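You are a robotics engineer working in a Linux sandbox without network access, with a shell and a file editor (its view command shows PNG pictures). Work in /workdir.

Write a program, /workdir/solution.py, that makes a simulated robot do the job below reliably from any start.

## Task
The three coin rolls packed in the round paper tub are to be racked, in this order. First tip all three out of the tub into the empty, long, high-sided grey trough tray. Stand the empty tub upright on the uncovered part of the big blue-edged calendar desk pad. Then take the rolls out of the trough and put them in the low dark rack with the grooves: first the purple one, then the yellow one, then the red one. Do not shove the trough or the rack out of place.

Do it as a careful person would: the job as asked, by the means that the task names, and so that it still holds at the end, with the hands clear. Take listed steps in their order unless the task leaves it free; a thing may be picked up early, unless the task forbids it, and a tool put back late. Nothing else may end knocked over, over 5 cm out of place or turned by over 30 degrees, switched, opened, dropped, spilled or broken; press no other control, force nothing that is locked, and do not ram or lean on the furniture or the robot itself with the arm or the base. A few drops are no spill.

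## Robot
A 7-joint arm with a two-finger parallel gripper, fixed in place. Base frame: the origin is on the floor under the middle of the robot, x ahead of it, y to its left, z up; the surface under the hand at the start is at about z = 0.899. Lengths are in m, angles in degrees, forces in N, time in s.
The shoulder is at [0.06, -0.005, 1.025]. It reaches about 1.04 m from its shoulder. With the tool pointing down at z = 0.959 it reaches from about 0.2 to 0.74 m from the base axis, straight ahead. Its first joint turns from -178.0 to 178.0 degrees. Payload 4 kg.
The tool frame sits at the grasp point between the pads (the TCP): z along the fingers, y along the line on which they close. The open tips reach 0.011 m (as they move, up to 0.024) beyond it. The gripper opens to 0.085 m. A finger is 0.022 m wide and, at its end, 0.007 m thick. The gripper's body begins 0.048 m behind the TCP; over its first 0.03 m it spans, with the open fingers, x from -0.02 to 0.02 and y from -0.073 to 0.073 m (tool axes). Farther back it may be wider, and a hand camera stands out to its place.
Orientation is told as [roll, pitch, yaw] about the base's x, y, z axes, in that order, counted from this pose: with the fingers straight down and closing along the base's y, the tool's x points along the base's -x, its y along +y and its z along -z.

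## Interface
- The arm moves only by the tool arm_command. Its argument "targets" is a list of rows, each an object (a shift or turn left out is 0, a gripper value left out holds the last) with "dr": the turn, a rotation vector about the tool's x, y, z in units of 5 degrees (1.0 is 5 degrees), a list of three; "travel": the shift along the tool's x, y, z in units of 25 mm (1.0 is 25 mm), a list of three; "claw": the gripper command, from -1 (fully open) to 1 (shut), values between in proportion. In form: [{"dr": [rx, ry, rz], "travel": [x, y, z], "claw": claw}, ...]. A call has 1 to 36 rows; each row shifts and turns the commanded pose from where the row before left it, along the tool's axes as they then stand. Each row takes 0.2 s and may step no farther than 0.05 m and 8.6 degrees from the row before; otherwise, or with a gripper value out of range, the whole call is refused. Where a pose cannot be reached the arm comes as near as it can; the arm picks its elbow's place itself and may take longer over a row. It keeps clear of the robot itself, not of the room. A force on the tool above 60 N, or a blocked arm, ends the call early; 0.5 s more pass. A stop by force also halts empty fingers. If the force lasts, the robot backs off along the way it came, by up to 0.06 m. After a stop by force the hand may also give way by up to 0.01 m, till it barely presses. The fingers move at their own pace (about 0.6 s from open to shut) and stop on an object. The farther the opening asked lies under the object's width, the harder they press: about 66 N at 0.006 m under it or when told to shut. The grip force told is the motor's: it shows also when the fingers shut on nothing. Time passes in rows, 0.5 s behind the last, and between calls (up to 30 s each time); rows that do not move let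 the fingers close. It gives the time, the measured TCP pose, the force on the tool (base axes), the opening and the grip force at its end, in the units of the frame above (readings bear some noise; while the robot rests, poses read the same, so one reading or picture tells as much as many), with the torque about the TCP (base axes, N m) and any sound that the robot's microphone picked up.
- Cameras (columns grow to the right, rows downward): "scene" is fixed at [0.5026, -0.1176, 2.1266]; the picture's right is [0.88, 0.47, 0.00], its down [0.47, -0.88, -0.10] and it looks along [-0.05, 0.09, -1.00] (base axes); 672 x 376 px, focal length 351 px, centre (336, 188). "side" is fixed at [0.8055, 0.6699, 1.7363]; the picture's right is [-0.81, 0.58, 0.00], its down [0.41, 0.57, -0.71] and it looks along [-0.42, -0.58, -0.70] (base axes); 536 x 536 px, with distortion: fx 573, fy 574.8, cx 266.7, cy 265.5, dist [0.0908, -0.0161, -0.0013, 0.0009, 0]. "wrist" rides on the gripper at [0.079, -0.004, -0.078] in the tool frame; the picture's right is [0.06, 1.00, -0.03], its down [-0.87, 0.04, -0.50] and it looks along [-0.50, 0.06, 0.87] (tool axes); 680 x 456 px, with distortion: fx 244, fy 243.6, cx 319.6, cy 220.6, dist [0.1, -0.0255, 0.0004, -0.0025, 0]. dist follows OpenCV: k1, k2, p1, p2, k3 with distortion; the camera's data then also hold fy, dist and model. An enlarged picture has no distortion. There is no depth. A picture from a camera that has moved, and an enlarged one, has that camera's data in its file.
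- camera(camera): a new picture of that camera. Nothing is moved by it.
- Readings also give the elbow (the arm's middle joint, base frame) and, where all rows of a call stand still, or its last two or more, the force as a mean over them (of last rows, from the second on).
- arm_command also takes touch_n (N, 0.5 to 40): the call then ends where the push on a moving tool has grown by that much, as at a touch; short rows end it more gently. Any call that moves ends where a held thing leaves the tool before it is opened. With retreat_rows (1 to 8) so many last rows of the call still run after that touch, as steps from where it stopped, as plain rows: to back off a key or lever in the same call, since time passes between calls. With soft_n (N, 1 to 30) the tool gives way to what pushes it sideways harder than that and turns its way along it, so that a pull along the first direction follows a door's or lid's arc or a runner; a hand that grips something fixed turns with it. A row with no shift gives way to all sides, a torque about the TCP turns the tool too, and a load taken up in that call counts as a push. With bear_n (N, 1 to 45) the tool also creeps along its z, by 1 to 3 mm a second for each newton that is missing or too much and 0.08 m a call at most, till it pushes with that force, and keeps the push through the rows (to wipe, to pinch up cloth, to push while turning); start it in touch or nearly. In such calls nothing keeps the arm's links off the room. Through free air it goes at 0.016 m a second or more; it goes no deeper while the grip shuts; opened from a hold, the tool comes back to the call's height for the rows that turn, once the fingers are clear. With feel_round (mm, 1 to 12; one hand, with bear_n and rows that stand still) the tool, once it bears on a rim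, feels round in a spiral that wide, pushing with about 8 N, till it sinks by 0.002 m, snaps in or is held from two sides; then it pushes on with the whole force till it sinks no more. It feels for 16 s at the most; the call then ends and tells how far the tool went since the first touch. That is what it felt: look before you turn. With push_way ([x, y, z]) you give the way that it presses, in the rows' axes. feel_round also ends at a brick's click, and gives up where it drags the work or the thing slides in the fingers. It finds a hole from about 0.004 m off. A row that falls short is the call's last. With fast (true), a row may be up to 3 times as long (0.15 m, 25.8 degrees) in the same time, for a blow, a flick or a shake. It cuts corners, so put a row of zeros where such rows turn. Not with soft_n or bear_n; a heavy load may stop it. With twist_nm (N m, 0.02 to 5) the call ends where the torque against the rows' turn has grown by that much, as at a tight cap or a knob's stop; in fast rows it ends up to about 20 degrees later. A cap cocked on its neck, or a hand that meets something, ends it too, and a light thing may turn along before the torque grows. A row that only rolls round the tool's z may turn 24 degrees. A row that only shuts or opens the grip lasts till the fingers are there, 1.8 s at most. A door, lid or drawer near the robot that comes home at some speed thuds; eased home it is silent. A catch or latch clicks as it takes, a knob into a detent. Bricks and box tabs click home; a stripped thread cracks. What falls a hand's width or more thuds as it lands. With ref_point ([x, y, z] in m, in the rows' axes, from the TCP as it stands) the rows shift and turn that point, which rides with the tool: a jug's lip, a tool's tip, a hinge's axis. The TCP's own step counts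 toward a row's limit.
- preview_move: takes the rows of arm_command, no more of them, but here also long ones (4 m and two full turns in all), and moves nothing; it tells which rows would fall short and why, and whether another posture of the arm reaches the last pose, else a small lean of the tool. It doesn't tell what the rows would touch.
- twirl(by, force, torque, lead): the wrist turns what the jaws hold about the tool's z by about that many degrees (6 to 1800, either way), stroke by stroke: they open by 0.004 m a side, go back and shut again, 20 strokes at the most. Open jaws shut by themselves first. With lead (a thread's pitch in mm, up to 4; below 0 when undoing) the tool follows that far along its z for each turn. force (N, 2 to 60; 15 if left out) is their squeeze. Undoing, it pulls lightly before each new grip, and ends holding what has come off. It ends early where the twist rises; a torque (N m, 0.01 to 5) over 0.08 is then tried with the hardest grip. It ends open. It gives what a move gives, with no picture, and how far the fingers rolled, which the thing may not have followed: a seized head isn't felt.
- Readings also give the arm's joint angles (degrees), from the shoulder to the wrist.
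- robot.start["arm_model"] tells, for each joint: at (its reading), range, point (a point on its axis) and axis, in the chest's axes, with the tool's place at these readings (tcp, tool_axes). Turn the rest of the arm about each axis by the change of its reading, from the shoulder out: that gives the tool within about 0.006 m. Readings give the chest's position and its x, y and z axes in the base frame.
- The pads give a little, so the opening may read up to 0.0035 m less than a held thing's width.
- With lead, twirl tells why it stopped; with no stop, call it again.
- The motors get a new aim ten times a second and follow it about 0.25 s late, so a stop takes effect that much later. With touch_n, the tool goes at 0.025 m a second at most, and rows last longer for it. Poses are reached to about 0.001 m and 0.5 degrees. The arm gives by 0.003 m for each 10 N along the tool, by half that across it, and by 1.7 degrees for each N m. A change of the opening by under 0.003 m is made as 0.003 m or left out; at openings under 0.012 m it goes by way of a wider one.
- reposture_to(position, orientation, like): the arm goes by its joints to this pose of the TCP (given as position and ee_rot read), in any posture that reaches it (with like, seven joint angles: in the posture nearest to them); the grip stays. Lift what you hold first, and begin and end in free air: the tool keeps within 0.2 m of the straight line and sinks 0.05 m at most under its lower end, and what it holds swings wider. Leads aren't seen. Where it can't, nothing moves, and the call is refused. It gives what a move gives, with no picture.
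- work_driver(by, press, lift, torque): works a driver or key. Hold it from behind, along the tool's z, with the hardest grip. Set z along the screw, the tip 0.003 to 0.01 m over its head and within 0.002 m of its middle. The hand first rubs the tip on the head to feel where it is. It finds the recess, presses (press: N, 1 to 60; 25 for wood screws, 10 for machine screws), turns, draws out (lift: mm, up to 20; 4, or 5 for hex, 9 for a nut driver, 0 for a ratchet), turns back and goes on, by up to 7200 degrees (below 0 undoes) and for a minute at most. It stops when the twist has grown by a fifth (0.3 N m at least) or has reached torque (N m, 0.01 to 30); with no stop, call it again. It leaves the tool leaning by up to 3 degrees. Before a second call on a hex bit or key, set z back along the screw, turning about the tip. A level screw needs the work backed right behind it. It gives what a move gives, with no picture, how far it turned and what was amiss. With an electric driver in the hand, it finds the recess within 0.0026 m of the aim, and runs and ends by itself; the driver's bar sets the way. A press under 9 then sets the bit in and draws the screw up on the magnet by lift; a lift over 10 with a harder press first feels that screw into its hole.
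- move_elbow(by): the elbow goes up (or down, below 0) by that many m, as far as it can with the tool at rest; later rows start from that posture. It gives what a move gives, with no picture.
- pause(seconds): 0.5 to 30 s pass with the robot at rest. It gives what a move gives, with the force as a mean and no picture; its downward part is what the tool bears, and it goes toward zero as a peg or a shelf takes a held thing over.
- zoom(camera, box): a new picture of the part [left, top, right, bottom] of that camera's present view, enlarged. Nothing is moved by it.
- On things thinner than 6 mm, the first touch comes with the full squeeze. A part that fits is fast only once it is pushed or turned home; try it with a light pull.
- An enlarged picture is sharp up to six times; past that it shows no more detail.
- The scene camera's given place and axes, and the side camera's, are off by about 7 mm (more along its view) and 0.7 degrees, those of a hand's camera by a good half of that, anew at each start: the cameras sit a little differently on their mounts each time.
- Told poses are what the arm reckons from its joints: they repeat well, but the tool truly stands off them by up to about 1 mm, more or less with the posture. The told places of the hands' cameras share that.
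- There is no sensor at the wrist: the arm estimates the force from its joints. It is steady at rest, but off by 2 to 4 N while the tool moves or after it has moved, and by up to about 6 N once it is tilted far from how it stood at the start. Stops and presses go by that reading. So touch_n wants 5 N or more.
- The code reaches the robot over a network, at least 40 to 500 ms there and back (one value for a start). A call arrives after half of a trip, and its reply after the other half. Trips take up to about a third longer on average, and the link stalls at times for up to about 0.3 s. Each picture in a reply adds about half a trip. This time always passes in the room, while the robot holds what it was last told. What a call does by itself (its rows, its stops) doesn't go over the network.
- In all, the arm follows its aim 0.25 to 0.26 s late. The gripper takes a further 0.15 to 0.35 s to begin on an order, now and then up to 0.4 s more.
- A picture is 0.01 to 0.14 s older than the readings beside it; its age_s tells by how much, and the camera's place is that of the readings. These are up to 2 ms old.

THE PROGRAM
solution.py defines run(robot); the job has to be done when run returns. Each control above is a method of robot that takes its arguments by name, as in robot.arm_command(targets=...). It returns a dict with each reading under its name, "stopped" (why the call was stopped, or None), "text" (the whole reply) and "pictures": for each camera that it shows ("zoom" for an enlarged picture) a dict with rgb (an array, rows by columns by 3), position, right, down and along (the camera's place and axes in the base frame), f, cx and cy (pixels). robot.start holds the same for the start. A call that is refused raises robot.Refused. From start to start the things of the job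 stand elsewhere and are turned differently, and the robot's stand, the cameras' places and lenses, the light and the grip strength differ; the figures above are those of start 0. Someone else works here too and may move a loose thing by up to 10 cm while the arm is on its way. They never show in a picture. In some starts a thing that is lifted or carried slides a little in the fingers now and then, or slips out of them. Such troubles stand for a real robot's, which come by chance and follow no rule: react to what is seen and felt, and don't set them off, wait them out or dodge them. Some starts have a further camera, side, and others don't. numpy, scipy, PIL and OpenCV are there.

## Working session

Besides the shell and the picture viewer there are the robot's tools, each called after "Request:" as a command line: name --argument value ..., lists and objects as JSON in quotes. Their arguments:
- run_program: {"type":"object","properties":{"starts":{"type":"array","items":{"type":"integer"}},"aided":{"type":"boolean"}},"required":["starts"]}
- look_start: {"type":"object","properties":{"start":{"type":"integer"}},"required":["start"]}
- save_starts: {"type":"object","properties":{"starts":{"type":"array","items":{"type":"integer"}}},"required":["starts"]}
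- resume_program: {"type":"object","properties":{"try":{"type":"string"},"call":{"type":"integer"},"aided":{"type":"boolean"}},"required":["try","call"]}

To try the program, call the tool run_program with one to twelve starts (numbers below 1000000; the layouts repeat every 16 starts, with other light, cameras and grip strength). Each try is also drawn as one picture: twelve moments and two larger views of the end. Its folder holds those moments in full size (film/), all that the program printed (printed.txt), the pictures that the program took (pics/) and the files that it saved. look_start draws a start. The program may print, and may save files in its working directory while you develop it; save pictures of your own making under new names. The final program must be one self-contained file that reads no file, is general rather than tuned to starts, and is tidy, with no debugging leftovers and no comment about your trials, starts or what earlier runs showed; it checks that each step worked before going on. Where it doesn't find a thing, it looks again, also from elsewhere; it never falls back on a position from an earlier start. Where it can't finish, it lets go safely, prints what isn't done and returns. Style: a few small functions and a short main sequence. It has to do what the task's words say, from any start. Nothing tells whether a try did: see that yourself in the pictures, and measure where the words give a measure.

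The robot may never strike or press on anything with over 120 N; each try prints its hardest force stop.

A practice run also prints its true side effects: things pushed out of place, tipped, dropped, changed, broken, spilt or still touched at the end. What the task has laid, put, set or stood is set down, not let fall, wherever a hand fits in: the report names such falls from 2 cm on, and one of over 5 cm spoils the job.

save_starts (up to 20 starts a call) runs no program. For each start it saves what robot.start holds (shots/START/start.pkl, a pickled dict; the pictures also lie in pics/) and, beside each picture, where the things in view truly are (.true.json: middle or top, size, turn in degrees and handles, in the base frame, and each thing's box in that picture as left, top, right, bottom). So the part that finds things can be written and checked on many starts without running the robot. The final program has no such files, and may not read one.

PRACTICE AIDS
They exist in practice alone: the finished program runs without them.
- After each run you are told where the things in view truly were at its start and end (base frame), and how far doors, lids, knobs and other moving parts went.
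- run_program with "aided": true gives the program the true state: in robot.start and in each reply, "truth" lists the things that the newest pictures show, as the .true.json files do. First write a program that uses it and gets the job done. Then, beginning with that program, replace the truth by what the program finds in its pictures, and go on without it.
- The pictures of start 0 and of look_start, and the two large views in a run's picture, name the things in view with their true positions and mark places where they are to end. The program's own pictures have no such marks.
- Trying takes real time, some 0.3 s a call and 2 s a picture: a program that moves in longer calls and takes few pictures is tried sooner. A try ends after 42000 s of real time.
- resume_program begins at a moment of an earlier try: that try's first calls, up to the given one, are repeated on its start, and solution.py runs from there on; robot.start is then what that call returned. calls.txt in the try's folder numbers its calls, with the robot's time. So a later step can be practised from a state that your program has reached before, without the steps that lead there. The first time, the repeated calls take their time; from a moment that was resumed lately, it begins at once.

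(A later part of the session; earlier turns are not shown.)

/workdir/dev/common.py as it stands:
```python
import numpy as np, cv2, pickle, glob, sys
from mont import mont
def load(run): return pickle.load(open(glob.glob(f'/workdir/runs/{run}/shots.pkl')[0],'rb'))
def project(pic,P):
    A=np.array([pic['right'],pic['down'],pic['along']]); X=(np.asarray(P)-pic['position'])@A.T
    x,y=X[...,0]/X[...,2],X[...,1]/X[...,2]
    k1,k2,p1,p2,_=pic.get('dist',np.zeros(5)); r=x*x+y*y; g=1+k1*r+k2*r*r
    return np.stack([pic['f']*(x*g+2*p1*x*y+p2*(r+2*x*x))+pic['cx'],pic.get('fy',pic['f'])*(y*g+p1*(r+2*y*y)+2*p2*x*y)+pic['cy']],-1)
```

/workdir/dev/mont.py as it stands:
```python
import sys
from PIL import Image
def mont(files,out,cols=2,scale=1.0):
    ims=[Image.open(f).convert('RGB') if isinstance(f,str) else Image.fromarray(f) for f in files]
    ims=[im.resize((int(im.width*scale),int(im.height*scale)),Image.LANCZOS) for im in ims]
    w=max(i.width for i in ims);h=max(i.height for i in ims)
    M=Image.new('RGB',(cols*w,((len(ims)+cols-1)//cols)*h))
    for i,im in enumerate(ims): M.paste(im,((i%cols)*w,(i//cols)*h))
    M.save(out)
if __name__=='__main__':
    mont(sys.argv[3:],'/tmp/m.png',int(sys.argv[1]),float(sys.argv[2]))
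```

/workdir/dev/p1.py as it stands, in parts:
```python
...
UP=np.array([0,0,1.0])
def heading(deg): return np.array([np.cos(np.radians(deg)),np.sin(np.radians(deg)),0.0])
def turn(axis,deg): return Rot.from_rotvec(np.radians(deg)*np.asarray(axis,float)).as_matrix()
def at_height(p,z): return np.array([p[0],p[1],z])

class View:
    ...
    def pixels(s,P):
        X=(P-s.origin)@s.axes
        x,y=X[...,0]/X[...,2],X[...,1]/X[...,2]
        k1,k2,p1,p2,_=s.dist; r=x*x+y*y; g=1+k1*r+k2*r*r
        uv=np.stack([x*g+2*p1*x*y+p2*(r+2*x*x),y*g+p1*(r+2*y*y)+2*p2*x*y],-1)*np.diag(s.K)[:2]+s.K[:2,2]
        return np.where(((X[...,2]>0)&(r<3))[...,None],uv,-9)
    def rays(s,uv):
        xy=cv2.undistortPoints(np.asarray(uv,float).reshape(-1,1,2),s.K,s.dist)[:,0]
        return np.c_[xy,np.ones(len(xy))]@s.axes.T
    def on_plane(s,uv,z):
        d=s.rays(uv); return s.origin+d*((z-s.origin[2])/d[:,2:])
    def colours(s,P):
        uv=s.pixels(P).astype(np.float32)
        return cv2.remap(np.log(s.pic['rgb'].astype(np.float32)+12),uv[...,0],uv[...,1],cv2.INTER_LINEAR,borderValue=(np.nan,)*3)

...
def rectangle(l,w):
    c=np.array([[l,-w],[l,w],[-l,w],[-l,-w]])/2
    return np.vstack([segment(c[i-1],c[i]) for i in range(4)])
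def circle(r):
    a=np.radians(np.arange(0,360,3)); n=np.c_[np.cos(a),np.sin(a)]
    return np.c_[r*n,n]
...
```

View /tmp/m.png

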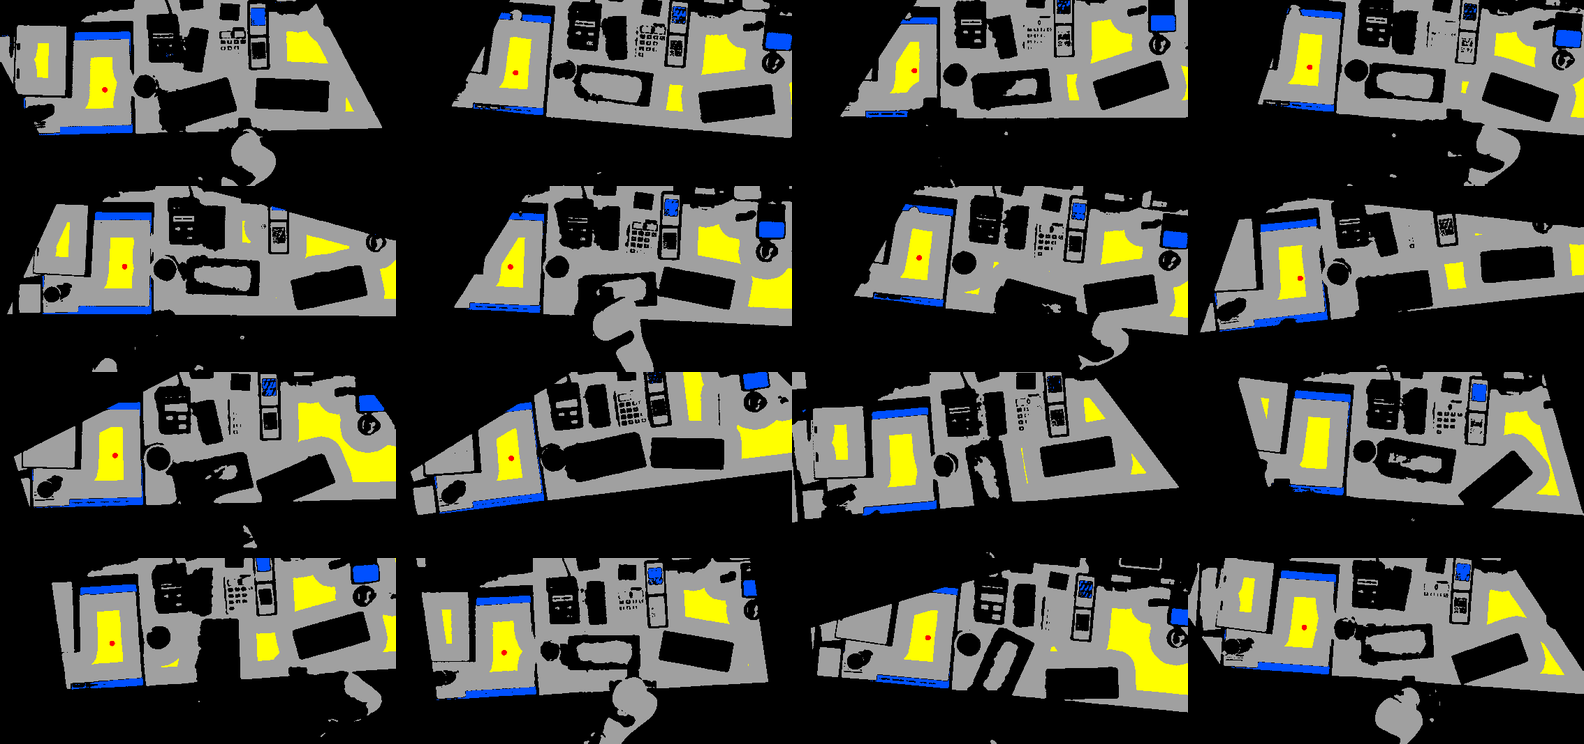

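```bash
cd /workdir/dev; cat > m1.py <<'E'
DOWN = np.diag([-1.0, 1.0, -1.0])
SHOULDER = np.array([0.06, 0.0, 0.0])
def bearing(v): return np.degrees(np.arctan2(v[1], v[0]))
def wrap(deg, low=-180, span=360): return (deg - low) % span + low
def upright(yaw): return turn(UP, yaw) @ DOWN
def lean_and_yaw(R):
    axis = np.cross(-UP, R[:, 2]); s = np.linalg.norm(axis)
    lean = axis * np.arctan2(s, -R[2, 2]) / max(s, 1e-9)
    return lean, bearing((Rot.from_rotvec(-lean).as_matrix() @ R @ DOWN)[:, 0])
class Trouble(Exception): pass
class Arm:
    def __init__(s, robot):
        s.robot, s.reply = robot, robot.start
        s.pose = s.measured()
    def measured(s):
        r = s.reply
        return np.array(r['position']), Rot.from_euler('xyz', r['ee_rot'], degrees=True).as_matrix() @ DOWN
    def rows(s, way, step, angle):
        (p, R), rows = s.pose, []
        for q, Q in way:
            spin = Rot.from_matrix(R.T @ Q).as_rotvec(degrees=True)
            n = int(max(np.linalg.norm(q - p) / step, np.linalg.norm(spin) / angle)) + 1
            for _ in range(n):
                rows.append(dict(dr=(spin / n / 5).tolist(), travel=(R.T @ (q - p) / n / 0.025).tolist()))
                R = R @ Rot.from_rotvec(spin / n, degrees=True).as_matrix()
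            p, R = q, Q
        return rows
    def reaches(s, way):
        t=s.robot.preview_move(targets=s.rows(way, 9, 999))['text']
        if 'fall short' in t: print('  preview',t)
        return 'fall short' not in t
    def follow(s, way, step=0.04, angle=7.0, **options):
        rows = s.rows(way, step, angle)
        for i in range(0, len(rows), 36):
            s.reply = s.robot.arm_command(targets=rows[i:i + 36], **options)
            if s.reply['stopped']: break
        arrived = not s.reply['stopped'] and np.linalg.norm(s.measured()[0] - way[-1][0]) < 0.006
        s.pose = way[-1] if arrived else s.measured()
        print('follow',arrived,s.reply['stopped'],s.reply['clock'],np.round(s.pose[0],3),s.reply['joint angles'])
        return arrived
    def arc(s, goal, start=None):
        ends = []
        for p, R in (start or s.pose, goal):
            lean, yaw = lean_and_yaw(R); az = bearing(p - SHOULDER)
            ends.append(np.r_[az, np.linalg.norm((p - SHOULDER)[:2]), p[2], wrap(yaw - az, -360), lean])
        if start is None:
            ends[0][3] = wrap(ends[0][3], s.reply['joint angles'][6] - 360)
        change = ends[1] - ends[0]
        n = int(max(abs(change[0]) / 15, abs(change[0] + change[3]) / 45)) + 1
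        steps = [ends[0] + change * k / n for k in range(1, n + 1)]
        return [(at_height(SHOULDER + r * heading(az), z), Rot.from_rotvec(lean).as_matrix() @ upright(az + yaw))
                for az, r, z, yaw, *lean in steps]
    def reposture(s, pose):
        p, R = pose; az = bearing(p - SHOULDER)
        like = [az, 20, 0, 80, 0, 90, wrap(lean_and_yaw(R)[1] - az, -360) + 180]
        try:
            s.reply = s.robot.reposture_to(position=p.tolist(), like=like, orientation=Rot.from_matrix(R @ DOWN).as_euler('xyz', degrees=True).tolist())
        except s.robot.Refused as e:
            print('  repost refused',e); return False
        s.pose = s.measured()
        print('repost',s.reply['stopped'],s.reply['clock'],np.round(1000*(s.pose[0]-p),1),s.reply['joint angles'])
        return True
    def grip(s, width):
        s.reply = s.robot.arm_command(targets=[dict(claw=float(np.clip(1 - width / 0.0425, -1, 1)))])
        return s.reply['grip_width']
CAMERA=np.array([0.079,-0.004,-0.078])
def eye(target, yaw, dist, tilt=10, off=0):
    """camera looks at target along a direction `off` degrees from the vertical"""
    R = upright(yaw) @ turn([0,1,0], tilt)
    c = target + dist * (np.cos(np.radians(off)) * UP - np.sin(np.radians(off)) * heading(yaw))
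    return c - R @ CAMERA, R
E
cat > e7.py <<'E'
import pickle
_log=open('log.txt','w')
def print(*a):
    _log.write(' '.join(str(x) for x in a)+'\n'); _log.flush()
SHOTS=[]
def snap(a,label):
    r=a.robot.camera(camera='wrist')
    SHOTS.append(dict(label=label,pic=r['pictures']['wrist'],truth=r.get('truth'),pose=a.measured()))
    pickle.dump(SHOTS,open('shots.pkl','wb'))
def fly(a,pose,mode):
    print('->',np.round(pose[0],3),round(lean_and_yaw(pose[1])[1]))
    if mode and a.reposture(pose): return
    way=a.arc(pose)
    if a.reaches(way): a.follow(way)
    else: a.reposture(pose)
    if abs(a.reply['joint angles'][2])>50: a.reposture(pose)
def run(robot):
    a=Arm(robot); T={t['name']:t for t in robot.start['truth']}; SHOTS.append(dict(label='start',start=dict(robot.start)))
    mode=robot.start['position'][1]>0.1
    def top(n): return at_height(T[n]['centre'],T[n]['foot_top_z'][1])
    rk=top('coin roll tray'); az=bearing(rk-SHOULDER); d=np.linalg.norm((rk-SHOULDER)[:2])
    y=wrap(T['coin roll tray']['yaw']+90,az-120,180)
    fly(a,eye(rk,az-25,0.23,0,np.clip((d-0.5)*200,0,30)),mode); snap(a,'rack')
    tr=top('narrow tray'); az=bearing(tr-SHOULDER); y=wrap(T['narrow tray']['yaw'],az-180,180)
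    fly(a,eye(tr,y-180,0.21,10,0),mode); snap(a,'trough0')
    fly(a,eye(tr,y-90,0.25,0,12),mode); snap(a,'trough1')
    fly(a,eye(tr,y,0.21,10,0),mode); snap(a,'trough2')
    fly(a,eye(tr,az-30,0.24,-25,35),mode); snap(a,'trough3')
    tb=top('paper tub')
    fly(a,eye(tb,-30,0.19,0,8),mode); snap(a,'tub')
E
cat p1.py m1.py e7.py > ../solution.py
```

```text
(no output)
```

Request:
run_program --starts '[18,21]' --aided true

```text
start 18: the program ran to its end; ended at 39 s after 21 calls; force stops 0; side effects: none; picture: runs/014_start18/film.png
truly, at the start (base frame, m): paper tub middle [0.537, 0.134, 0.925], turned -85.0 degrees; narrow tray middle [0.483, -0.114, 0.914], turned 5.0 degrees; desk pad top [0.545, 0.324, 0.893], turned -89.0 degrees; two euro coin roll middle [0.551, 0.135, 0.907], turned 95.0 degrees; coin roll tray middle [0.496, -0.624, 0.899], turned 108.0 degrees; one euro coin roll middle [0.524, 0.132, 0.906], turned 95.0 degrees; five cent coin roll middle [0.535, 0.133, 0.925], turned -85.0 degrees; player card middle [0.63, -0.094, 0.938], turned -79.0 degrees; player card middle [0.666, -0.087, 0.938], turned -79.0 degrees; ok key middle [0.68, 0.039, 0.923], slid to -0.0 (shut 0.0, open 0.002); pay out key middle [0.679, 0.091, 0.923], slid to -0.0 (shut 0.0, open 0.002); player card middle [0.701, -0.08, 0.938], turned -79.0 degrees; plus ten key middle [0.718, 0.039, 0.923], slid to -0.0 (shut 0.0, open 0.002); plus five key middle [0.717, 0.091, 0.923], slid to -0.0 (shut 0.0, open 0.002); card rack middle [0.699, -0.081, 0.903], turned -79.0 degrees; zero key middle [0.653, -0.183, 0.909], slid to -0.0 (shut 0.0, open 0.002)
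truly, at the end (base frame, m): paper tub middle [0.537, 0.134, 0.925], turned -85.0 degrees; narrow tray middle [0.483, -0.114, 0.914], turned 5.0 degrees; desk pad top [0.545, 0.324, 0.893], turned -89.0 degrees; two euro coin roll middle [0.551, 0.135, 0.907], turned 95.0 degrees; coin roll tray middle [0.496, -0.624, 0.899], turned 108.0 degrees; one euro coin roll middle [0.524, 0.132, 0.906], turned 95.0 degrees; five cent coin roll middle [0.535, 0.133, 0.925], turned -85.0 degrees; pay out key middle [0.679, 0.091, 0.923], slid to -0.0 (shut 0.0, open 0.002); ok key middle [0.68, 0.039, 0.923], slid to -0.0 (shut 0.0, open 0.002); plus five key middle [0.717, 0.091, 0.923], slid to -0.0 (shut 0.0, open 0.002); plus ten key middle [0.718, 0.039, 0.923], slid to -0.0 (shut 0.0, open 0.002); card terminal middle [0.747, 0.066, 0.918], turned -89.0 degrees; player card middle [0.63, -0.094, 0.938], turned -79.0 degrees; player card middle [0.666, -0.087, 0.938], turned -79.0 degrees; player card middle [0.701, -0.08, 0.938], turned -79.0 degrees; player card middle [0.737, -0.074, 0.938], turned -79.0 degrees
truly, parts that move: ok key slides from 0 (shut) to 2 (open) mm: -0 at the start, -0 to -0 on the way, -0 at the end; pay out key slides from 0 (shut) to 2 (open) mm: -0 at the start, -0 to -0 on the way, -0 at the end; plus ten key slides from 0 (shut) to 2 (open) mm: -0 at the start, -0 to -0 on the way, -0 at the end; plus five key slides from 0 (shut) to 2 (open) mm: -0 at the start, -0 to -0 on the way, -0 at the end; zero key slides from 0 (shut) to 2 (open) mm: -0 at the start, -0 to -0 on the way, -0 at the end; comma key slides from 0 (shut) to 2 (open) mm: -0 at the start, -0 to -0 on the way, -0 at the end; one key slides from 0 (shut) to 2 (open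) mm: -0 at the start, -0 to -0 on the way, -0 at the end; two key slides from 0 (shut) to 2 (open) mm: -0 at the start, -0 to -0 on the way, -0 at the end

start 21: the program ran to its end; ended at 44 s after 12 calls; force stops 0; side effects: none; picture: runs/014_start21/film.png
truly, at the start (base frame, m): paper tub middle [0.499, 0.175, 0.93], turned -83.0 degrees; narrow tray middle [0.398, -0.088, 0.92], turned -177.0 degrees; desk pad top [0.501, 0.358, 0.898], turned -93.0 degrees; two euro coin roll middle [0.513, 0.173, 0.912], turned 95.0 degrees; coin roll tray middle [0.405, -0.419, 0.904], turned -102.0 degrees; one euro coin roll middle [0.486, 0.173, 0.911], turned 97.0 degrees; five cent coin roll middle [0.494, 0.177, 0.932], turned 90.0 degrees
truly, at the end (base frame, m): paper tub middle [0.499, 0.175, 0.93], turned -83.0 degrees; narrow tray middle [0.398, -0.088, 0.92], turned -177.0 degrees; desk pad top [0.501, 0.358, 0.898], turned -93.0 degrees; two euro coin roll middle [0.513, 0.173, 0.912], turned 95.0 degrees; coin roll tray middle [0.405, -0.419, 0.904], turned -102.0 degrees; one euro coin roll middle [0.486, 0.173, 0.911], turned 97.0 degrees; five cent coin roll middle [0.494, 0.177, 0.932], turned 90.0 degrees; pay out key middle [0.62, 0.117, 0.929], slid to -0.0 (shut 0.0, open 0.002); ok key middle [0.617, 0.065, 0.929], slid to -0.0 (shut 0.0, open 0.002); plus five key middle [0.658, 0.115, 0.929], slid to -0.0 (shut 0.0, open 0.002); plus ten key middle [0.655, 0.063, 0.929], slid to -0.0 (shut 0.0, open 0.002); card terminal middle [0.686, 0.088, 0.923], turned -93.0 degrees; player card middle [0.594, -0.049, 0.943], turned -93.0 degrees; player card middle [0.63, -0.051, 0.943], turned -93.0 degrees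; player card middle [0.666, -0.053, 0.943], turned -93.0 degrees; card rack middle [0.664, -0.053, 0.908], turned -93.0 degrees
truly, parts that move: plus key slides from 0 (shut) to 2 (open) mm: -0 at the start, -0 to -0 on the way, -0 at the end; minus key slides from 0 (shut) to 2 (open) mm: -0 at the start, -0 to -0 on the way, -0 at the end; times key slides from 0 (shut) to 2 (open) mm: -0 at the start, -0 to -0 on the way, -0 at the end; equals key slides from 0 (shut) to 2 (open) mm: -0 at the start, -0 to -0 on the way, -0 at the end; three key slides from 0 (shut) to 2 (open) mm: -0 at the start, -0 to -0 on the way, -0 at the end; zero key slides from 0 (shut) to 2 (open) mm: -0 at the start, -0 to -0 on the way, -0 at the end; comma key slides from 0 (shut) to 2 (open) mm: -0 at the start, -0 to -0 on the way, -0 at the end; one key slides from 0 (shut) to 2 (open) mm: -0 at the start, -0 to -0 on the way, -0 at the end
```

```bash
cd /workdir/dev; cat ../runs/014_start18/log.txt ../runs/014_start21/log.txt | cut -c1-220; python3 -c "
from common import *
mont([s['pic']['rgb'] for r in ('014_start18','014_start21') for s in load(r)[1:]],'/tmp/m.png',4,0.55)"
```

```text
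-> [ 0.494 -0.588  1.029] -80
  preview would fall short: row 4 (row 4: joint 4, 6 at its end (1 is at the shoulder); short by 0.147 m and 14.0 degrees; no clear posture reaches the last pose from here; it does with the tool turned by [-17.0, -25.0, 
  repost refused it found no way there; nothing moved
  repost refused it found no way there; nothing moved
-> [ 0.547 -0.104  1.058] 5
follow True None 13.2 [ 0.547 -0.104  1.058] [154.0, -35.5, 152.8, 58.9, 16.7, 98.5, -172.0]
repost None 23.1 [-0.4 -0.3 -0.3] [1.1, 34.5, 24.1, 58.9, -9.1, 97.9, -155.4]
-> [ 0.477 -0.087  1.106] 95
follow True None 27.1 [ 0.477 -0.087  1.106] [-7.4, 15.4, 6.6, 77.4, -1.9, 87.5, -71.3]
-> [ 0.419 -0.124  1.058] -175
follow True None 31.1 [ 0.419 -0.124  1.058] [-22.3, 3.9, 0.4, 100.9, -4.9, 66.6, 29.2]
-> [ 0.462 -0.088  1.098] -45
follow True None 36.3 [ 0.462 -0.088  1.098] [-11.3, 1.0, -12.2, 101.1, 20.3, 61.7, 127.2]
-> [0.585 0.111 1.069] -30
follow True None 38.8 [0.585 0.111 1.069] [0.3, 34.4, -24.1, 57.3, 12.9, 91.0, 129.5]
-> [ 0.42  -0.461  1.062] -76
repost None 5.8 [ 0.  -0.2  0.3] [-63.0, 43.2, -30.8, 44.0, 20.7, 96.7, 146.5]
-> [ 0.462 -0.081  1.063] 3
repost None 22.6 [ 0.2 -0.1 -0.2] [-8.1, 21.2, 2.5, 77.8, 1.6, 90.9, -166.4]
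-> [ 0.393 -0.061  1.111] 93
repost None 28.1 [ 0.  -0.2 -0.4] [-18.1, 3.7, -8.0, 90.9, 0.5, 85.5, -77.2]
-> [ 0.334 -0.095  1.063] -177
repost None 34.8 [ 0.3  0.5 -0.1] [-45.0, -8.7, -17.0, 111.6, -8.5, 68.6, 33.5]
-> [ 0.377 -0.062  1.103] -45
repost None 40.5 [-0.3 -0.4 -0.2] [-0.7, -11.5, -5.9, 111.1, 19.3, 64.9, 124.3]
-> [0.547 0.152 1.075] -30
repost None 43.6 [ 0.6 -0.1  0.1] [20.7, 27.7, 6.3, 64.6, -3.0, 87.8, 135.0]
```

View /tmp/m.png

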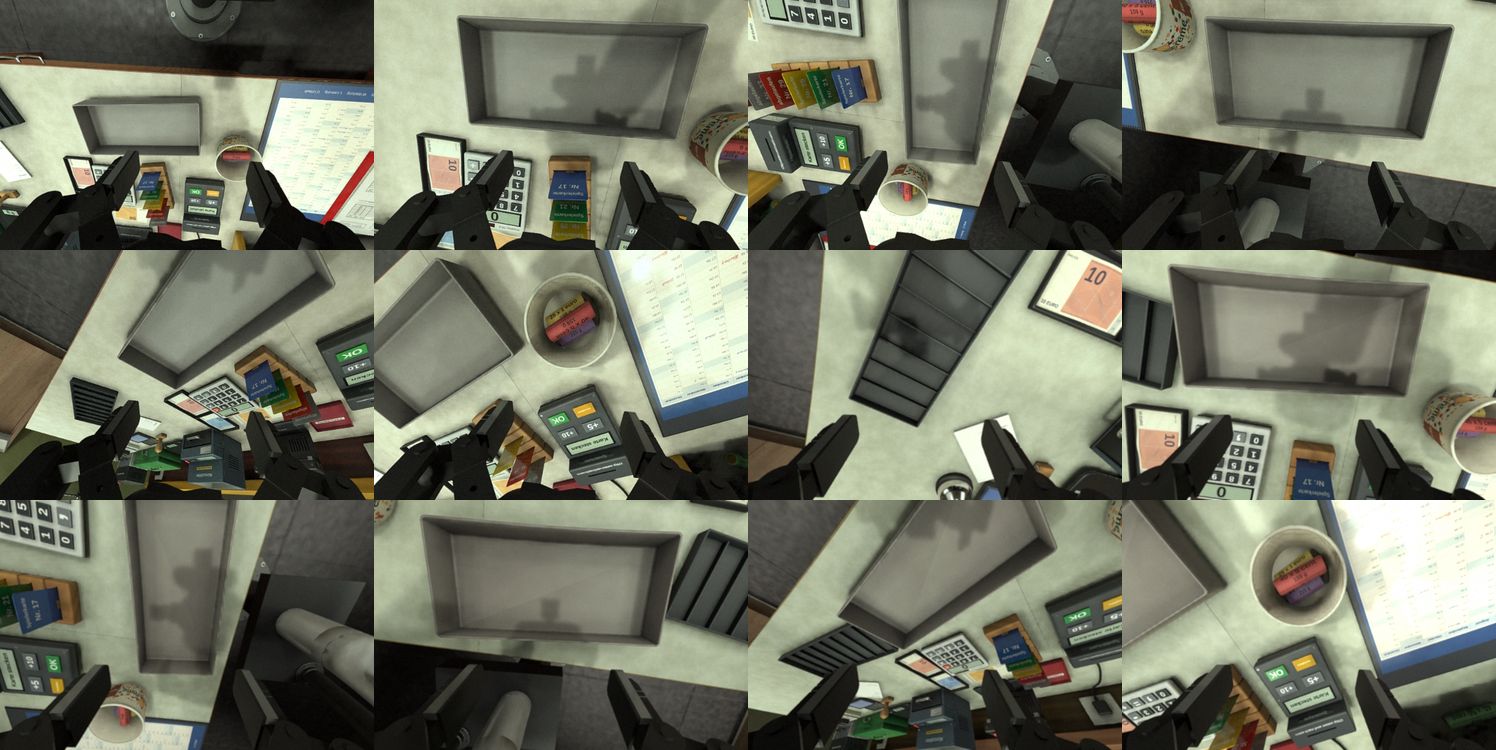

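```bash
cd /workdir/dev; cat p1.py m1.py > /tmp/pm.py; cp /tmp/pm.py pm.py; python3 -c "
from pm import *
import pickle,glob
np.set_printoptions(precision=3,suppress=True)
L=[pickle.load(open(f'../shots/{i}/start.pkl','rb')) for i in range(16)]+[pickle.load(open(f,'rb'))[0]['start'] for f in glob.glob('../runs/01[34]*/shots.pkl')]
for s in L:
    class R: start=s
    p,Q=Arm(R).pose; w=s['pictures']['wrist']
    print(Q.T@(w['position']-p),Q.T@w['along'],Q.T@w['right'],w['rgb'].shape[:2],round(w['f']),round(w['cx']),round(w['cy']),w['dist'][:2],s['pictures']['scene']['rgb'].shape[:2],round(s['pictures']['scene']['f']))
"
```

```text
[ 0.078 -0.004 -0.079] [-0.495  0.058  0.867] [ 0.061  0.998 -0.032] (456, 680) 244 320 221 [ 0.1   -0.025] (376, 672) 351
[ 0.081 -0.001 -0.083] [-0.4    0.014  0.916] [-0.001  1.    -0.015] (456, 680) 236 329 227 [ 0.054 -0.007] (376, 672) 365
[ 0.077  0.006 -0.08 ] [-0.504  0.035  0.863] [0.071 0.998 0.001] (456, 680) 255 350 235 [ 0.057 -0.015] (376, 672) 392
[ 0.084  0.007 -0.081] [-0.452  0.045  0.891] [ 0.04   0.999 -0.031] (456, 680) 261 354 236 [ 0.081 -0.027] (376, 672) 360
[ 0.074 -0.005 -0.079] [-0.494  0.036  0.869] [ 0.034  0.999 -0.022] (456, 680) 266 347 232 [ 0.034 -0.007] (376, 672) 516
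[ 0.076  0.002 -0.08 ] [-0.475  0.04   0.879] [ 0.018  0.999 -0.036] (456, 680) 240 343 219 [0.044 0.007] (376, 672) 363
[ 0.078 -0.005 -0.082] [-0.399 -0.051  0.915] [-0.053  0.998  0.033] (456, 680) 232 336 226 [ 0.056 -0.016] (376, 672) 351
[ 0.079 -0.003 -0.081] [-0.47  -0.028  0.882] [-0.055  0.999  0.002] (456, 680) 243 329 236 [ 0.088 -0.025] (376, 672) 516
[ 0.08  -0.002 -0.079] [-0.418  0.048  0.907] [ 0.094  0.996 -0.009] (456, 680) 256 335 235 [ 0.029 -0.   ] (376, 672) 516
[ 0.079 -0.006 -0.083] [-0.397 -0.036  0.917] [-0.024  0.999  0.029] (456, 680) 265 349 226 [ 0.095 -0.023] (376, 672) 478
[ 0.075  0.001 -0.078] [-0.432  0.069  0.899] [-0.025  0.996 -0.088] (456, 680) 301 348 222 [ 0.027 -0.015] (376, 672) 344
[ 0.074  0.005 -0.078] [-0.429 -0.007  0.903] [-0.086  0.996 -0.033] (456, 680) 278 331 230 [ 0.047 -0.008] (376, 672) 361
[ 0.082  0.004 -0.078] [-0.419 -0.026  0.908] [-0.007  1.     0.025] (456, 680) 277 333 215 [ 0.085 -0.036] (376, 672) 315
[ 0.077 -0.002 -0.079] [-0.36  -0.057  0.931] [-0.113  0.993  0.017] (456, 680) 266 352 214 [ 0.044 -0.006] (376, 672) 329
[ 0.08   0.003 -0.078] [-0.444  0.017  0.896] [-0.065  0.997 -0.051] (456, 680) 254 326 238 [ 0.093 -0.025] (376, 672) 461
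[ 0.081  0.002 -0.079] [-0.466 -0.019  0.884] [-0.031  0.999  0.005] (456, 680) 239 347 225 [ 0.1   -0.023] (376, 672) 362
[ 0.079 -0.006 -0.079] [-0.415  0.021  0.91 ] [-0.06   0.997 -0.051] (456, 680) 266 324 225 [ 0.047 -0.002] (376, 672) 472
[ 0.079 -0.005 -0.08 ] [-0.465 -0.026  0.885] [0.014 0.999 0.037] (456, 680) 274 340 229 [ 0.052 -0.009] (376, 672) 484
[ 0.075  0.003 -0.079] [-0.379  0.03   0.925] [ 0.058  0.998 -0.008] (456, 680) 283 342 234 [ 0.084 -0.027] (376, 672) 341
[ 0.079  0.004 -0.084] [-0.435 -0.052  0.899] [0.051 0.995 0.082] (456, 680) 292 344 232 [ 0.04  -0.016] (376, 672) 493
[ 0.079  0.002 -0.078] [-0.407  0.039  0.913] [ 0.005  0.999 -0.04 ] (456, 680) 270 327 238 [ 0.086 -0.029] (376, 672) 516
[ 0.079  0.004 -0.084] [-0.435 -0.052  0.899] [0.051 0.995 0.082] (456, 680) 292 344 232 [ 0.04  -0.016] (376, 672) 493
[ 0.077  0.005 -0.08 ] [-0.476 -0.061  0.878] [0.05  0.994 0.096] (456, 680) 273 340 234 [ 0.06  -0.022] (376, 672) 475
```

```bash
cd /workdir/dev; cat > p2.py <<'E'
from scipy.ndimage import gaussian_filter
class Thing:
    def __init__(s,outline,height): s.outline,s.height=outline,height
TROUGH=Thing(rectangle(.3,.142),.049); RACK=Thing(rectangle(.3,.125),.018); TUB=Thing(circle(.05),.069)
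def silhouette(thing,place,view):
    x,y,z,yaw=place; R=turn(UP,yaw)[:,:2]
    pts,normals=thing.outline[:,:2]@R.T+[x,y,z],thing.outline[:,2:]@R.T
    top=(((view.origin-pts)*normals).sum(1)<0)|(thing is TUB)
    return pts+np.outer(top*thing.height,UP),normals
def trace(view,pts,normals,reach):
    offs=np.arange(-reach,reach,0.0004)
    prof=view.colours(pts[:,None]+offs[:,None]*normals[:,None]).mean(-1)
    slope=np.abs(gaussian_filter(prof,(1.5,1.5),order=(0,1),mode='nearest'))*(1-0.5*(offs/reach)**2)
    seen=np.nan_to_num(slope.max(1))>0.006
    return view.pixels(pts+offs[np.nan_to_num(slope).argmax(1),None]*normals),seen
def fit(thing,place,pics,mount,calibrate=False):
    x=np.r_[place,mount]; free=np.arange(10) if calibrate else np.array([0,1,3])
    for reach in (0.015,0.008,0.004):
        views=[View(p,x[4:]) for p in pics]
        traces=[trace(v,*silhouette(thing,x[:4],v),reach) for v in views]
        def misfit(values):
            y=x.copy(); y[free]=values; out=[]
            for pic,(uv,seen) in zip(pics,traces):
                v=View(pic,y[4:]); pts,normals=silhouette(thing,y[:4],v); d=v.rays(uv)
                hit=v.origin+d*(pts[:,2:]-v.origin[2])/d[:,2:]
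                out.append(1000*((hit-pts)*normals).sum(1)*seen)
            return np.r_[np.concatenate(out),y[4:7]/0.003,y[7:]/0.005]
        r=least_squares(misfit,x[free],loss='cauchy',f_scale=reach*150,x_scale=np.array([1,1,1,500,1,1,1,3,3,3])[free]*1e-3)
        x[free]=r.x
    seen=np.concatenate([t[1] for t in traces])
    return x[:4],x[4:],np.mean((np.abs(r.fun[:-6])<1.5)&seen)
E
cat p1.py m1.py p2.py > pm.py; cat > t4.py <<'E'
from pm import *
from common import load
import time,sys
np.set_printoptions(precision=1,suppress=True)
rng=np.random.default_rng(0)
for run in sys.argv[1:]:
    S={s['label']:s for s in load(run)}; T={t['name']:t for t in S['start']['start']['truth']}
    def tp(n,dy=0): return np.r_[T[n]['centre'][:2],T[n]['foot_top_z'][0],T[n]['yaw']+dy]
    E=np.array([1000,1000,1000,1])
    print(run)
    for sel in ([],[0,2],[0,2,3],[0,1,2,3],[2,3]):
        t0=time.time(); m=np.zeros(6); z=tp('narrow tray')[2]; line=''
        if sel:
            p,m,q=fit(TROUGH,tp('narrow tray',90)+rng.uniform(-1,1,4)*[.006,.006,.008,2],[S['trough%d'%i]['pic'] for i in sel],m,True); z=p[2]
            line='%s %s %.2f'%((p-tp('narrow tray',90))*E,m*[1000,1000,1000,57,57,57],q)
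        for th,n,l in ((RACK,'coin roll tray','rack'),(TUB,'paper tub','tub')):
            g=tp(n)+rng.uniform(-1,1,4)*[.006,.006,0,2]; g[2]=z
            p,_,q=fit(th,g,[S[l]['pic']],m); line+=' | %s %.2f'%(((p-tp(n))*E)[[0,1,3]],q)
        print('  ',sel,line,round(time.time()-t0,1))
E
python3 t4.py 014_start18 014_start21
```

```text
014_start18
   []  | [ 4.9 -9.5  0.8] 0.09 | [ 2.6  2.6 47.8] 0.89 0.1
   [0, 2] [ -0.6  -0.1 -11.4   0.3] [-1.3 -3.2 -0.2 -0.1 -0.3 -0. ] 0.76 | [ 1.1 -9.   0.4] 0.15 | [ 0.2 -0.4 64.8] 0.86 0.1
   [0, 2, 3] [-0.6 -0.1 -5.6 -0.7] [-1.3 -1.3 -5.6  0.  -0.6  0.8] 0.75 | [-10.5  -9.9  -0.3] 0.15 | [-0.3  0.3 64.7] 0.84 0.2
   [0, 1, 2, 3] [-0.5 -0.3 -4.2 -0.9] [ 0.2 -1.9 -7.9 -0.3 -0.9  1. ] 0.66 | [-12.4 -14.5  -1.2] 0.15 | [-0.5  0.5 20.1] 0.93 0.3
   [2, 3] [  1.7  -1.6 -12.4   0.5] [-1.3 -5.3 -0.1 -0.1  0.  -0. ] 0.71 | [-1.6 -3.3  0.1] 0.15 | [-1.4  0.8 59.6] 0.82 0.1
014_start21
   []  | [-3.7  1.   0.1] 0.61 | [ -1.9  -0.4 -33.3] 0.75 0.1
   [0, 2] [ 0.4  0.3 -1.7  0.3] [ 1.8  0.4  0.1 -0.   0.4  0. ] 0.69 | [-0.   0.4  0.2] 0.71 | [ 0.5  1.2 63.3] 0.78 0.1
   [0, 2, 3] [ 0.3  0.3 -4.3 -0.7] [ 2.4 -0.3  2.5 -0.1  0.1  0.9] 0.69 | [ 0.4 -0.  -0.7] 0.72 | [  0.6   2.  -60.5] 0.80 0.2
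   [0, 1, 2, 3] [ 0.3  0.4 -4.7 -0.4] [-3.1 -1.1  2.3 -0.3  1.   1.1] 0.67 | [-0.8 -0.2 -0.7] 0.71 | [ -1.9  -1.  -28.1] 0.74 0.3
   [2, 3] [ 0.6 -2.4 -2.   0.5] [ 3.1  0.1 -0.1 -0.1  0.6 -0.1] 0.68 | [2.3 0.8 0.4] 0.72 | [ -1.2   3.9 -16. ] 0.71 0.2
```

```bash
cd /workdir/dev; cat > t5.py <<'E'
from pm import *
from common import load,mont
ims=[]
for run in ('014_start18','014_start21'):
    S={s['label']:s for s in load(run)}; T={t['name']:t for t in S['start']['start']['truth']}
    def tp(n,dy=0): return np.r_[T[n]['centre'][:2],T[n]['foot_top_z'][0],T[n]['yaw']+dy]
    p,m,q=fit(TROUGH,tp('narrow tray',90),[S['trough%d'%i]['pic'] for i in (0,2)],np.zeros(6),True)
    for l in ('trough2','trough3'):
        v=View(S[l]['pic'],m); im=cv2.resize(v.pic['rgb'],None,fx=2,fy=2,interpolation=cv2.INTER_CUBIC)
        pts,n=silhouette(TROUGH,p,v); uv,seen=trace(v,pts,n,0.004)
        for a,b,s in zip(v.pixels(pts)[::2],uv[::2],seen[::2]):
            cv2.circle(im,tuple(np.round(a*2+.5).astype(int)),1,(0,255,0),-1); cv2.circle(im,tuple(np.round(b*2+.5).astype(int)),1,(255,0,0) if s else (0,0,255),-1)
        ims.append(im[0:560,250:1250])
mont(ims,'/tmp/m.png',2,0.8)
E
python3 t5.py
```

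```text
(no output)
```

View /tmp/m.png

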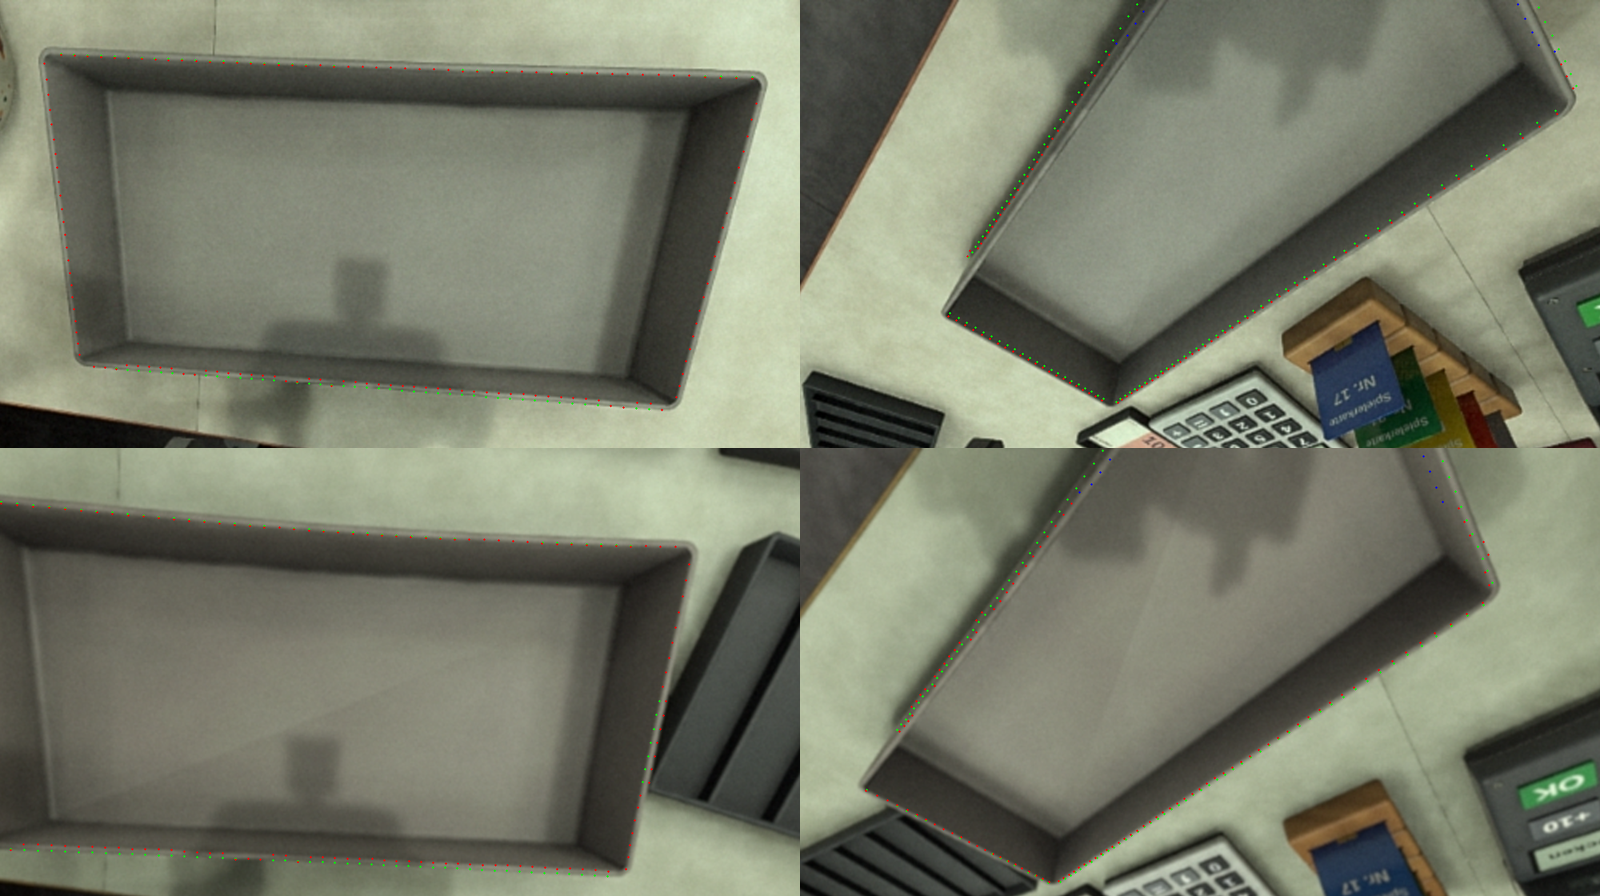

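```bash
cd /workdir/dev; cat > p3.py <<'E'
import itertools
def calibrate(pics,spot):
    sift=cv2.SIFT_create(2500,contrastThreshold=0.02); feats=[]
    res=0.0007; g=np.arange(-0.16,0.16,res)
    P=spot+np.stack([*np.meshgrid(g,g,indexing='ij'),np.zeros((len(g),)*2)],-1)
    for pic in pics:
        v=View(pic); img=v.colours(P).mean(-1)
        img=np.uint8(np.clip(np.nan_to_num(128+400*(img-cv2.GaussianBlur(img,(0,0),6)),nan=128),0,255))
        keys,desc=sift.detectAndCompute(img,None)
        xy=np.array([k.pt[::-1] for k in keys])*res+g[0]
        feats.append((xy,desc,v.pixels(spot+np.c_[xy,np.zeros(len(xy))])))
    pairs=[]
    for i,j in itertools.combinations(range(len(pics)),2):
        near=np.linalg.norm(feats[i][0][:,None]-feats[j][0],axis=-1)<0.03
        ms=cv2.BFMatcher().knnMatch(feats[i][1],feats[j][1],2,mask=near.astype(np.uint8))
        a,b=np.array([(m[0].queryIdx,m[0].trainIdx) for m in ms if len(m)==2 and m[0].distance<0.7*m[1].distance],int).reshape(-1,2).T
        if len(a): pairs.append((i,j,feats[i][2][a],feats[j][2][b]))
    def misfit(x):
        vs=[View(p,x[1:]) for p in pics]
        gaps=[(vs[i].on_plane(a,x[0])-vs[j].on_plane(b,x[0]))[:,:2].ravel()*1000 for i,j,a,b in pairs]
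        return np.r_[np.concatenate(gaps),x[1:4]/0.002,x[4:]/0.003]
    x=np.r_[spot[2],np.zeros(6)]
    for scale in (5,1.5,0.6):
        r=least_squares(misfit,x,loss='cauchy',f_scale=scale,x_scale=1e-3); x=r.x
    good=np.abs(r.fun[:-6]).reshape(-1,2).max(1)<1
    return x[0],x[1:],[(len(p[2])) for p in pairs],good.sum(),np.median(np.abs(r.fun))
E
cat p1.py m1.py p2.py p3.py > pm.py; cat > t6.py <<'E'
from pm import *
from common import load
import time
np.set_printoptions(precision=1,suppress=True)
S={s['label']:s for s in load('009_start16')}
for sel in ([0,1,2,3,4],[0,1,3],[0,2,3],[1,3,4],[1,3],[0,2,4]):
    t0=time.time(); z,m,n,g,e=calibrate([S['cal%d'%i]['pic'] for i in sel],np.array([0.45,0.34,0.91]))
    T={t['name']:t for t in S['trough1']['truth']}
    def tp(n,dy=0): return np.r_[T[n]['centre'][:2],T[n]['foot_top_z'][0],T[n]['yaw']+dy]
    g0=tp('narrow tray',90); g0[2]=z-0.003
    p,_,q=fit(TROUGH,g0,[S['trough1']['pic']],m)
    print(sel,round(1000*(z-0.003-tp('narrow tray')[2]),1),m*[1000,1000,1000,57,57,57],n,g,round(e,2),round(time.time()-t0,1),(p-tp('narrow tray',90))*[1000,1000,1000,1])
E
python3 t6.py
```

```text
[0, 1, 2, 3, 4] 0.1 [-1.1 -1.   2.4  0.2  0.3  0.3] [203, 188, 147, 186, 190, 121, 188, 208, 305, 164] 1098 0.37 2.1 [-1.8  2.3  0.1  0.1]
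[0, 1, 3] 0.7 [-1.  -0.8  2.7  0.2  0.2  0.3] [203, 147, 121] 254 0.4 0.6 [-2.1  2.7  0.7  0.2]
[0, 2, 3] 0.1 [-1.2 -1.1  2.7  0.2  0.3  0.4] [188, 147, 208] 315 0.34 0.7 [-1.7  2.5  0.1  0. ]
[1, 3, 4] 0.7 [-0.9 -1.1  1.8  0.   0.1  0.7] [121, 188, 164] 294 0.34 0.6 [-1.7  2.3  0.7 -0.3]
[1, 3] 3.9 [-1.4  0.  -0.   0.1  0.4  0.1] [121] 74 0.33 0.3 [-3.1  2.3  3.9  0.5]
[0, 2, 4] 3.1 [-0.6  0.1 -0.1  0.2 -0.   1.2] [188, 186, 305] 394 0.35 1.0 [-0.4 -0.8  3.1 -0.8]
```

```bash
cd /workdir/dev; cat > t7.py <<'E'
from pm import *
from common import load,mont
np.set_printoptions(precision=2,suppress=True)
N=('two euro coin roll','one euro coin roll','five cent coin roll'); ims=[]
for run,l in (('009_start16','tub'),('009_start16','trough1'),('009_start16','trough0'),('014_start18','tub'),('014_start21','tub'),('013_start22','survey1'),('013_start26','survey1'),('013_start27','survey1'),('013_start30','survey1')):
    s={s['label']:s for s in load(run)}[l]; T={t['name']:t for t in s['truth']}; v=View(s['pic'])
    img=cv2.GaussianBlur(np.log(v.pic['rgb'].astype(np.float32)+12),(0,0),0.8); g=img.mean(-1); c=img-g[...,None]
    ref=np.median(c[g>np.percentile(g,60)],axis=0); c-=ref
    a=(c[...,0]-0.5*(c[...,1]+c[...,2]))*0.816; b=(c[...,1]-c[...,2])*0.707
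    hue=np.degrees(np.arctan2(b,a)); sat=np.hypot(a,b)
    if N[2] not in T: continue
    u,w=v.pixels(np.array(T[N[2]]['centre'])).astype(int); u=np.clip(u,70,610); w=np.clip(w,70,386); sl=np.s_[w-70:w+70,u-70:u+70]
    out=[]
    for lo,hi in ((-110,-35),(35,85),(-25,30)):
        m=(sat[sl]>0.15)&(hue[sl]>lo)&(hue[sl]<hi)
        if m.sum()>10: out.append('h%s s%s'%(np.percentile(hue[sl][m],[10,50,90]).astype(int),np.percentile(sat[sl][m],[25,50,90])))
    print(run,l,ref,*out)
    im=np.zeros((140,140,3),np.uint8)
    for (lo,hi,sm),col in zip(((-110,-35,0.2),(35,85,0.4),(-25,30,0.4)),((160,60,220),(240,220,0),(255,40,40))):
        im[(sat[sl]>sm)&(hue[sl]>lo)&(hue[sl]<hi)]=col
    ims+= [v.pic['rgb'][sl],im]
mont(ims,'/tmp/m.png',6,1.8)
E
python3 t7.py
```

```text
009_start16 tub [ 0.09  0.   -0.1 ] h[-77 -71 -58] s[0.18 0.19 0.21] h[44 49 51] s[0.37 0.41 0.48] h[ 6  9 14] s[0.48 0.51 0.56]
009_start16 trough1 [ 0.09  0.02 -0.11] h[-80 -77 -66] s[0.22 0.24 0.27] h[43 49 50] s[0.38 0.44 0.55] h[ 3  7 17] s[0.29 0.47 0.6 ]
009_start16 trough0 [ 0.09  0.02 -0.11] h[-81 -78 -66] s[0.2  0.23 0.26] h[43 48 51] s[0.38 0.41 0.5 ] h[ 4  7 16] s[0.28 0.46 0.56]
014_start18 tub [ 0.02  0.06 -0.08] h[-84 -78 -65] s[0.2  0.23 0.25] h[43 47 48] s[0.39 0.45 0.52] h[-4 -2  5] s[0.49 0.53 0.57]
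014_start21 tub [ 0.02  0.04 -0.06] h[-79 -73 -61] s[0.19 0.2  0.22] h[39 46 47] s[0.29 0.4  0.44] h[ 0  0 11] s[0.46 0.5  0.53]
013_start22 survey1 [ 0.04  0.05 -0.09] h[-69 -64 -46] s[0.2  0.22 0.25] h[42 52 53] s[0.44 0.47 0.55] h[14 18 24] s[0.44 0.6  0.66]
013_start26 survey1 [ 0.12  0.02 -0.14] h[-84 -80 -57] s[0.2  0.22 0.24] h[39 51 53] s[0.33 0.36 0.42] h[ 7  9 18] s[0.46 0.49 0.52]
013_start27 survey1 [ 0.08  0.03 -0.12] h[-81 -77 -52] s[0.21 0.22 0.25] h[44 49 50] s[0.4  0.43 0.49] h[ 2  4 18] s[0.48 0.53 0.56]
013_start30 survey1 [ 0.05 -0.02 -0.04] h[-73 -67 -49] s[0.19 0.21 0.23] h[39 51 53] s[0.38 0.45 0.53] h[10 13 18] s[0.53 0.56 0.61]
```

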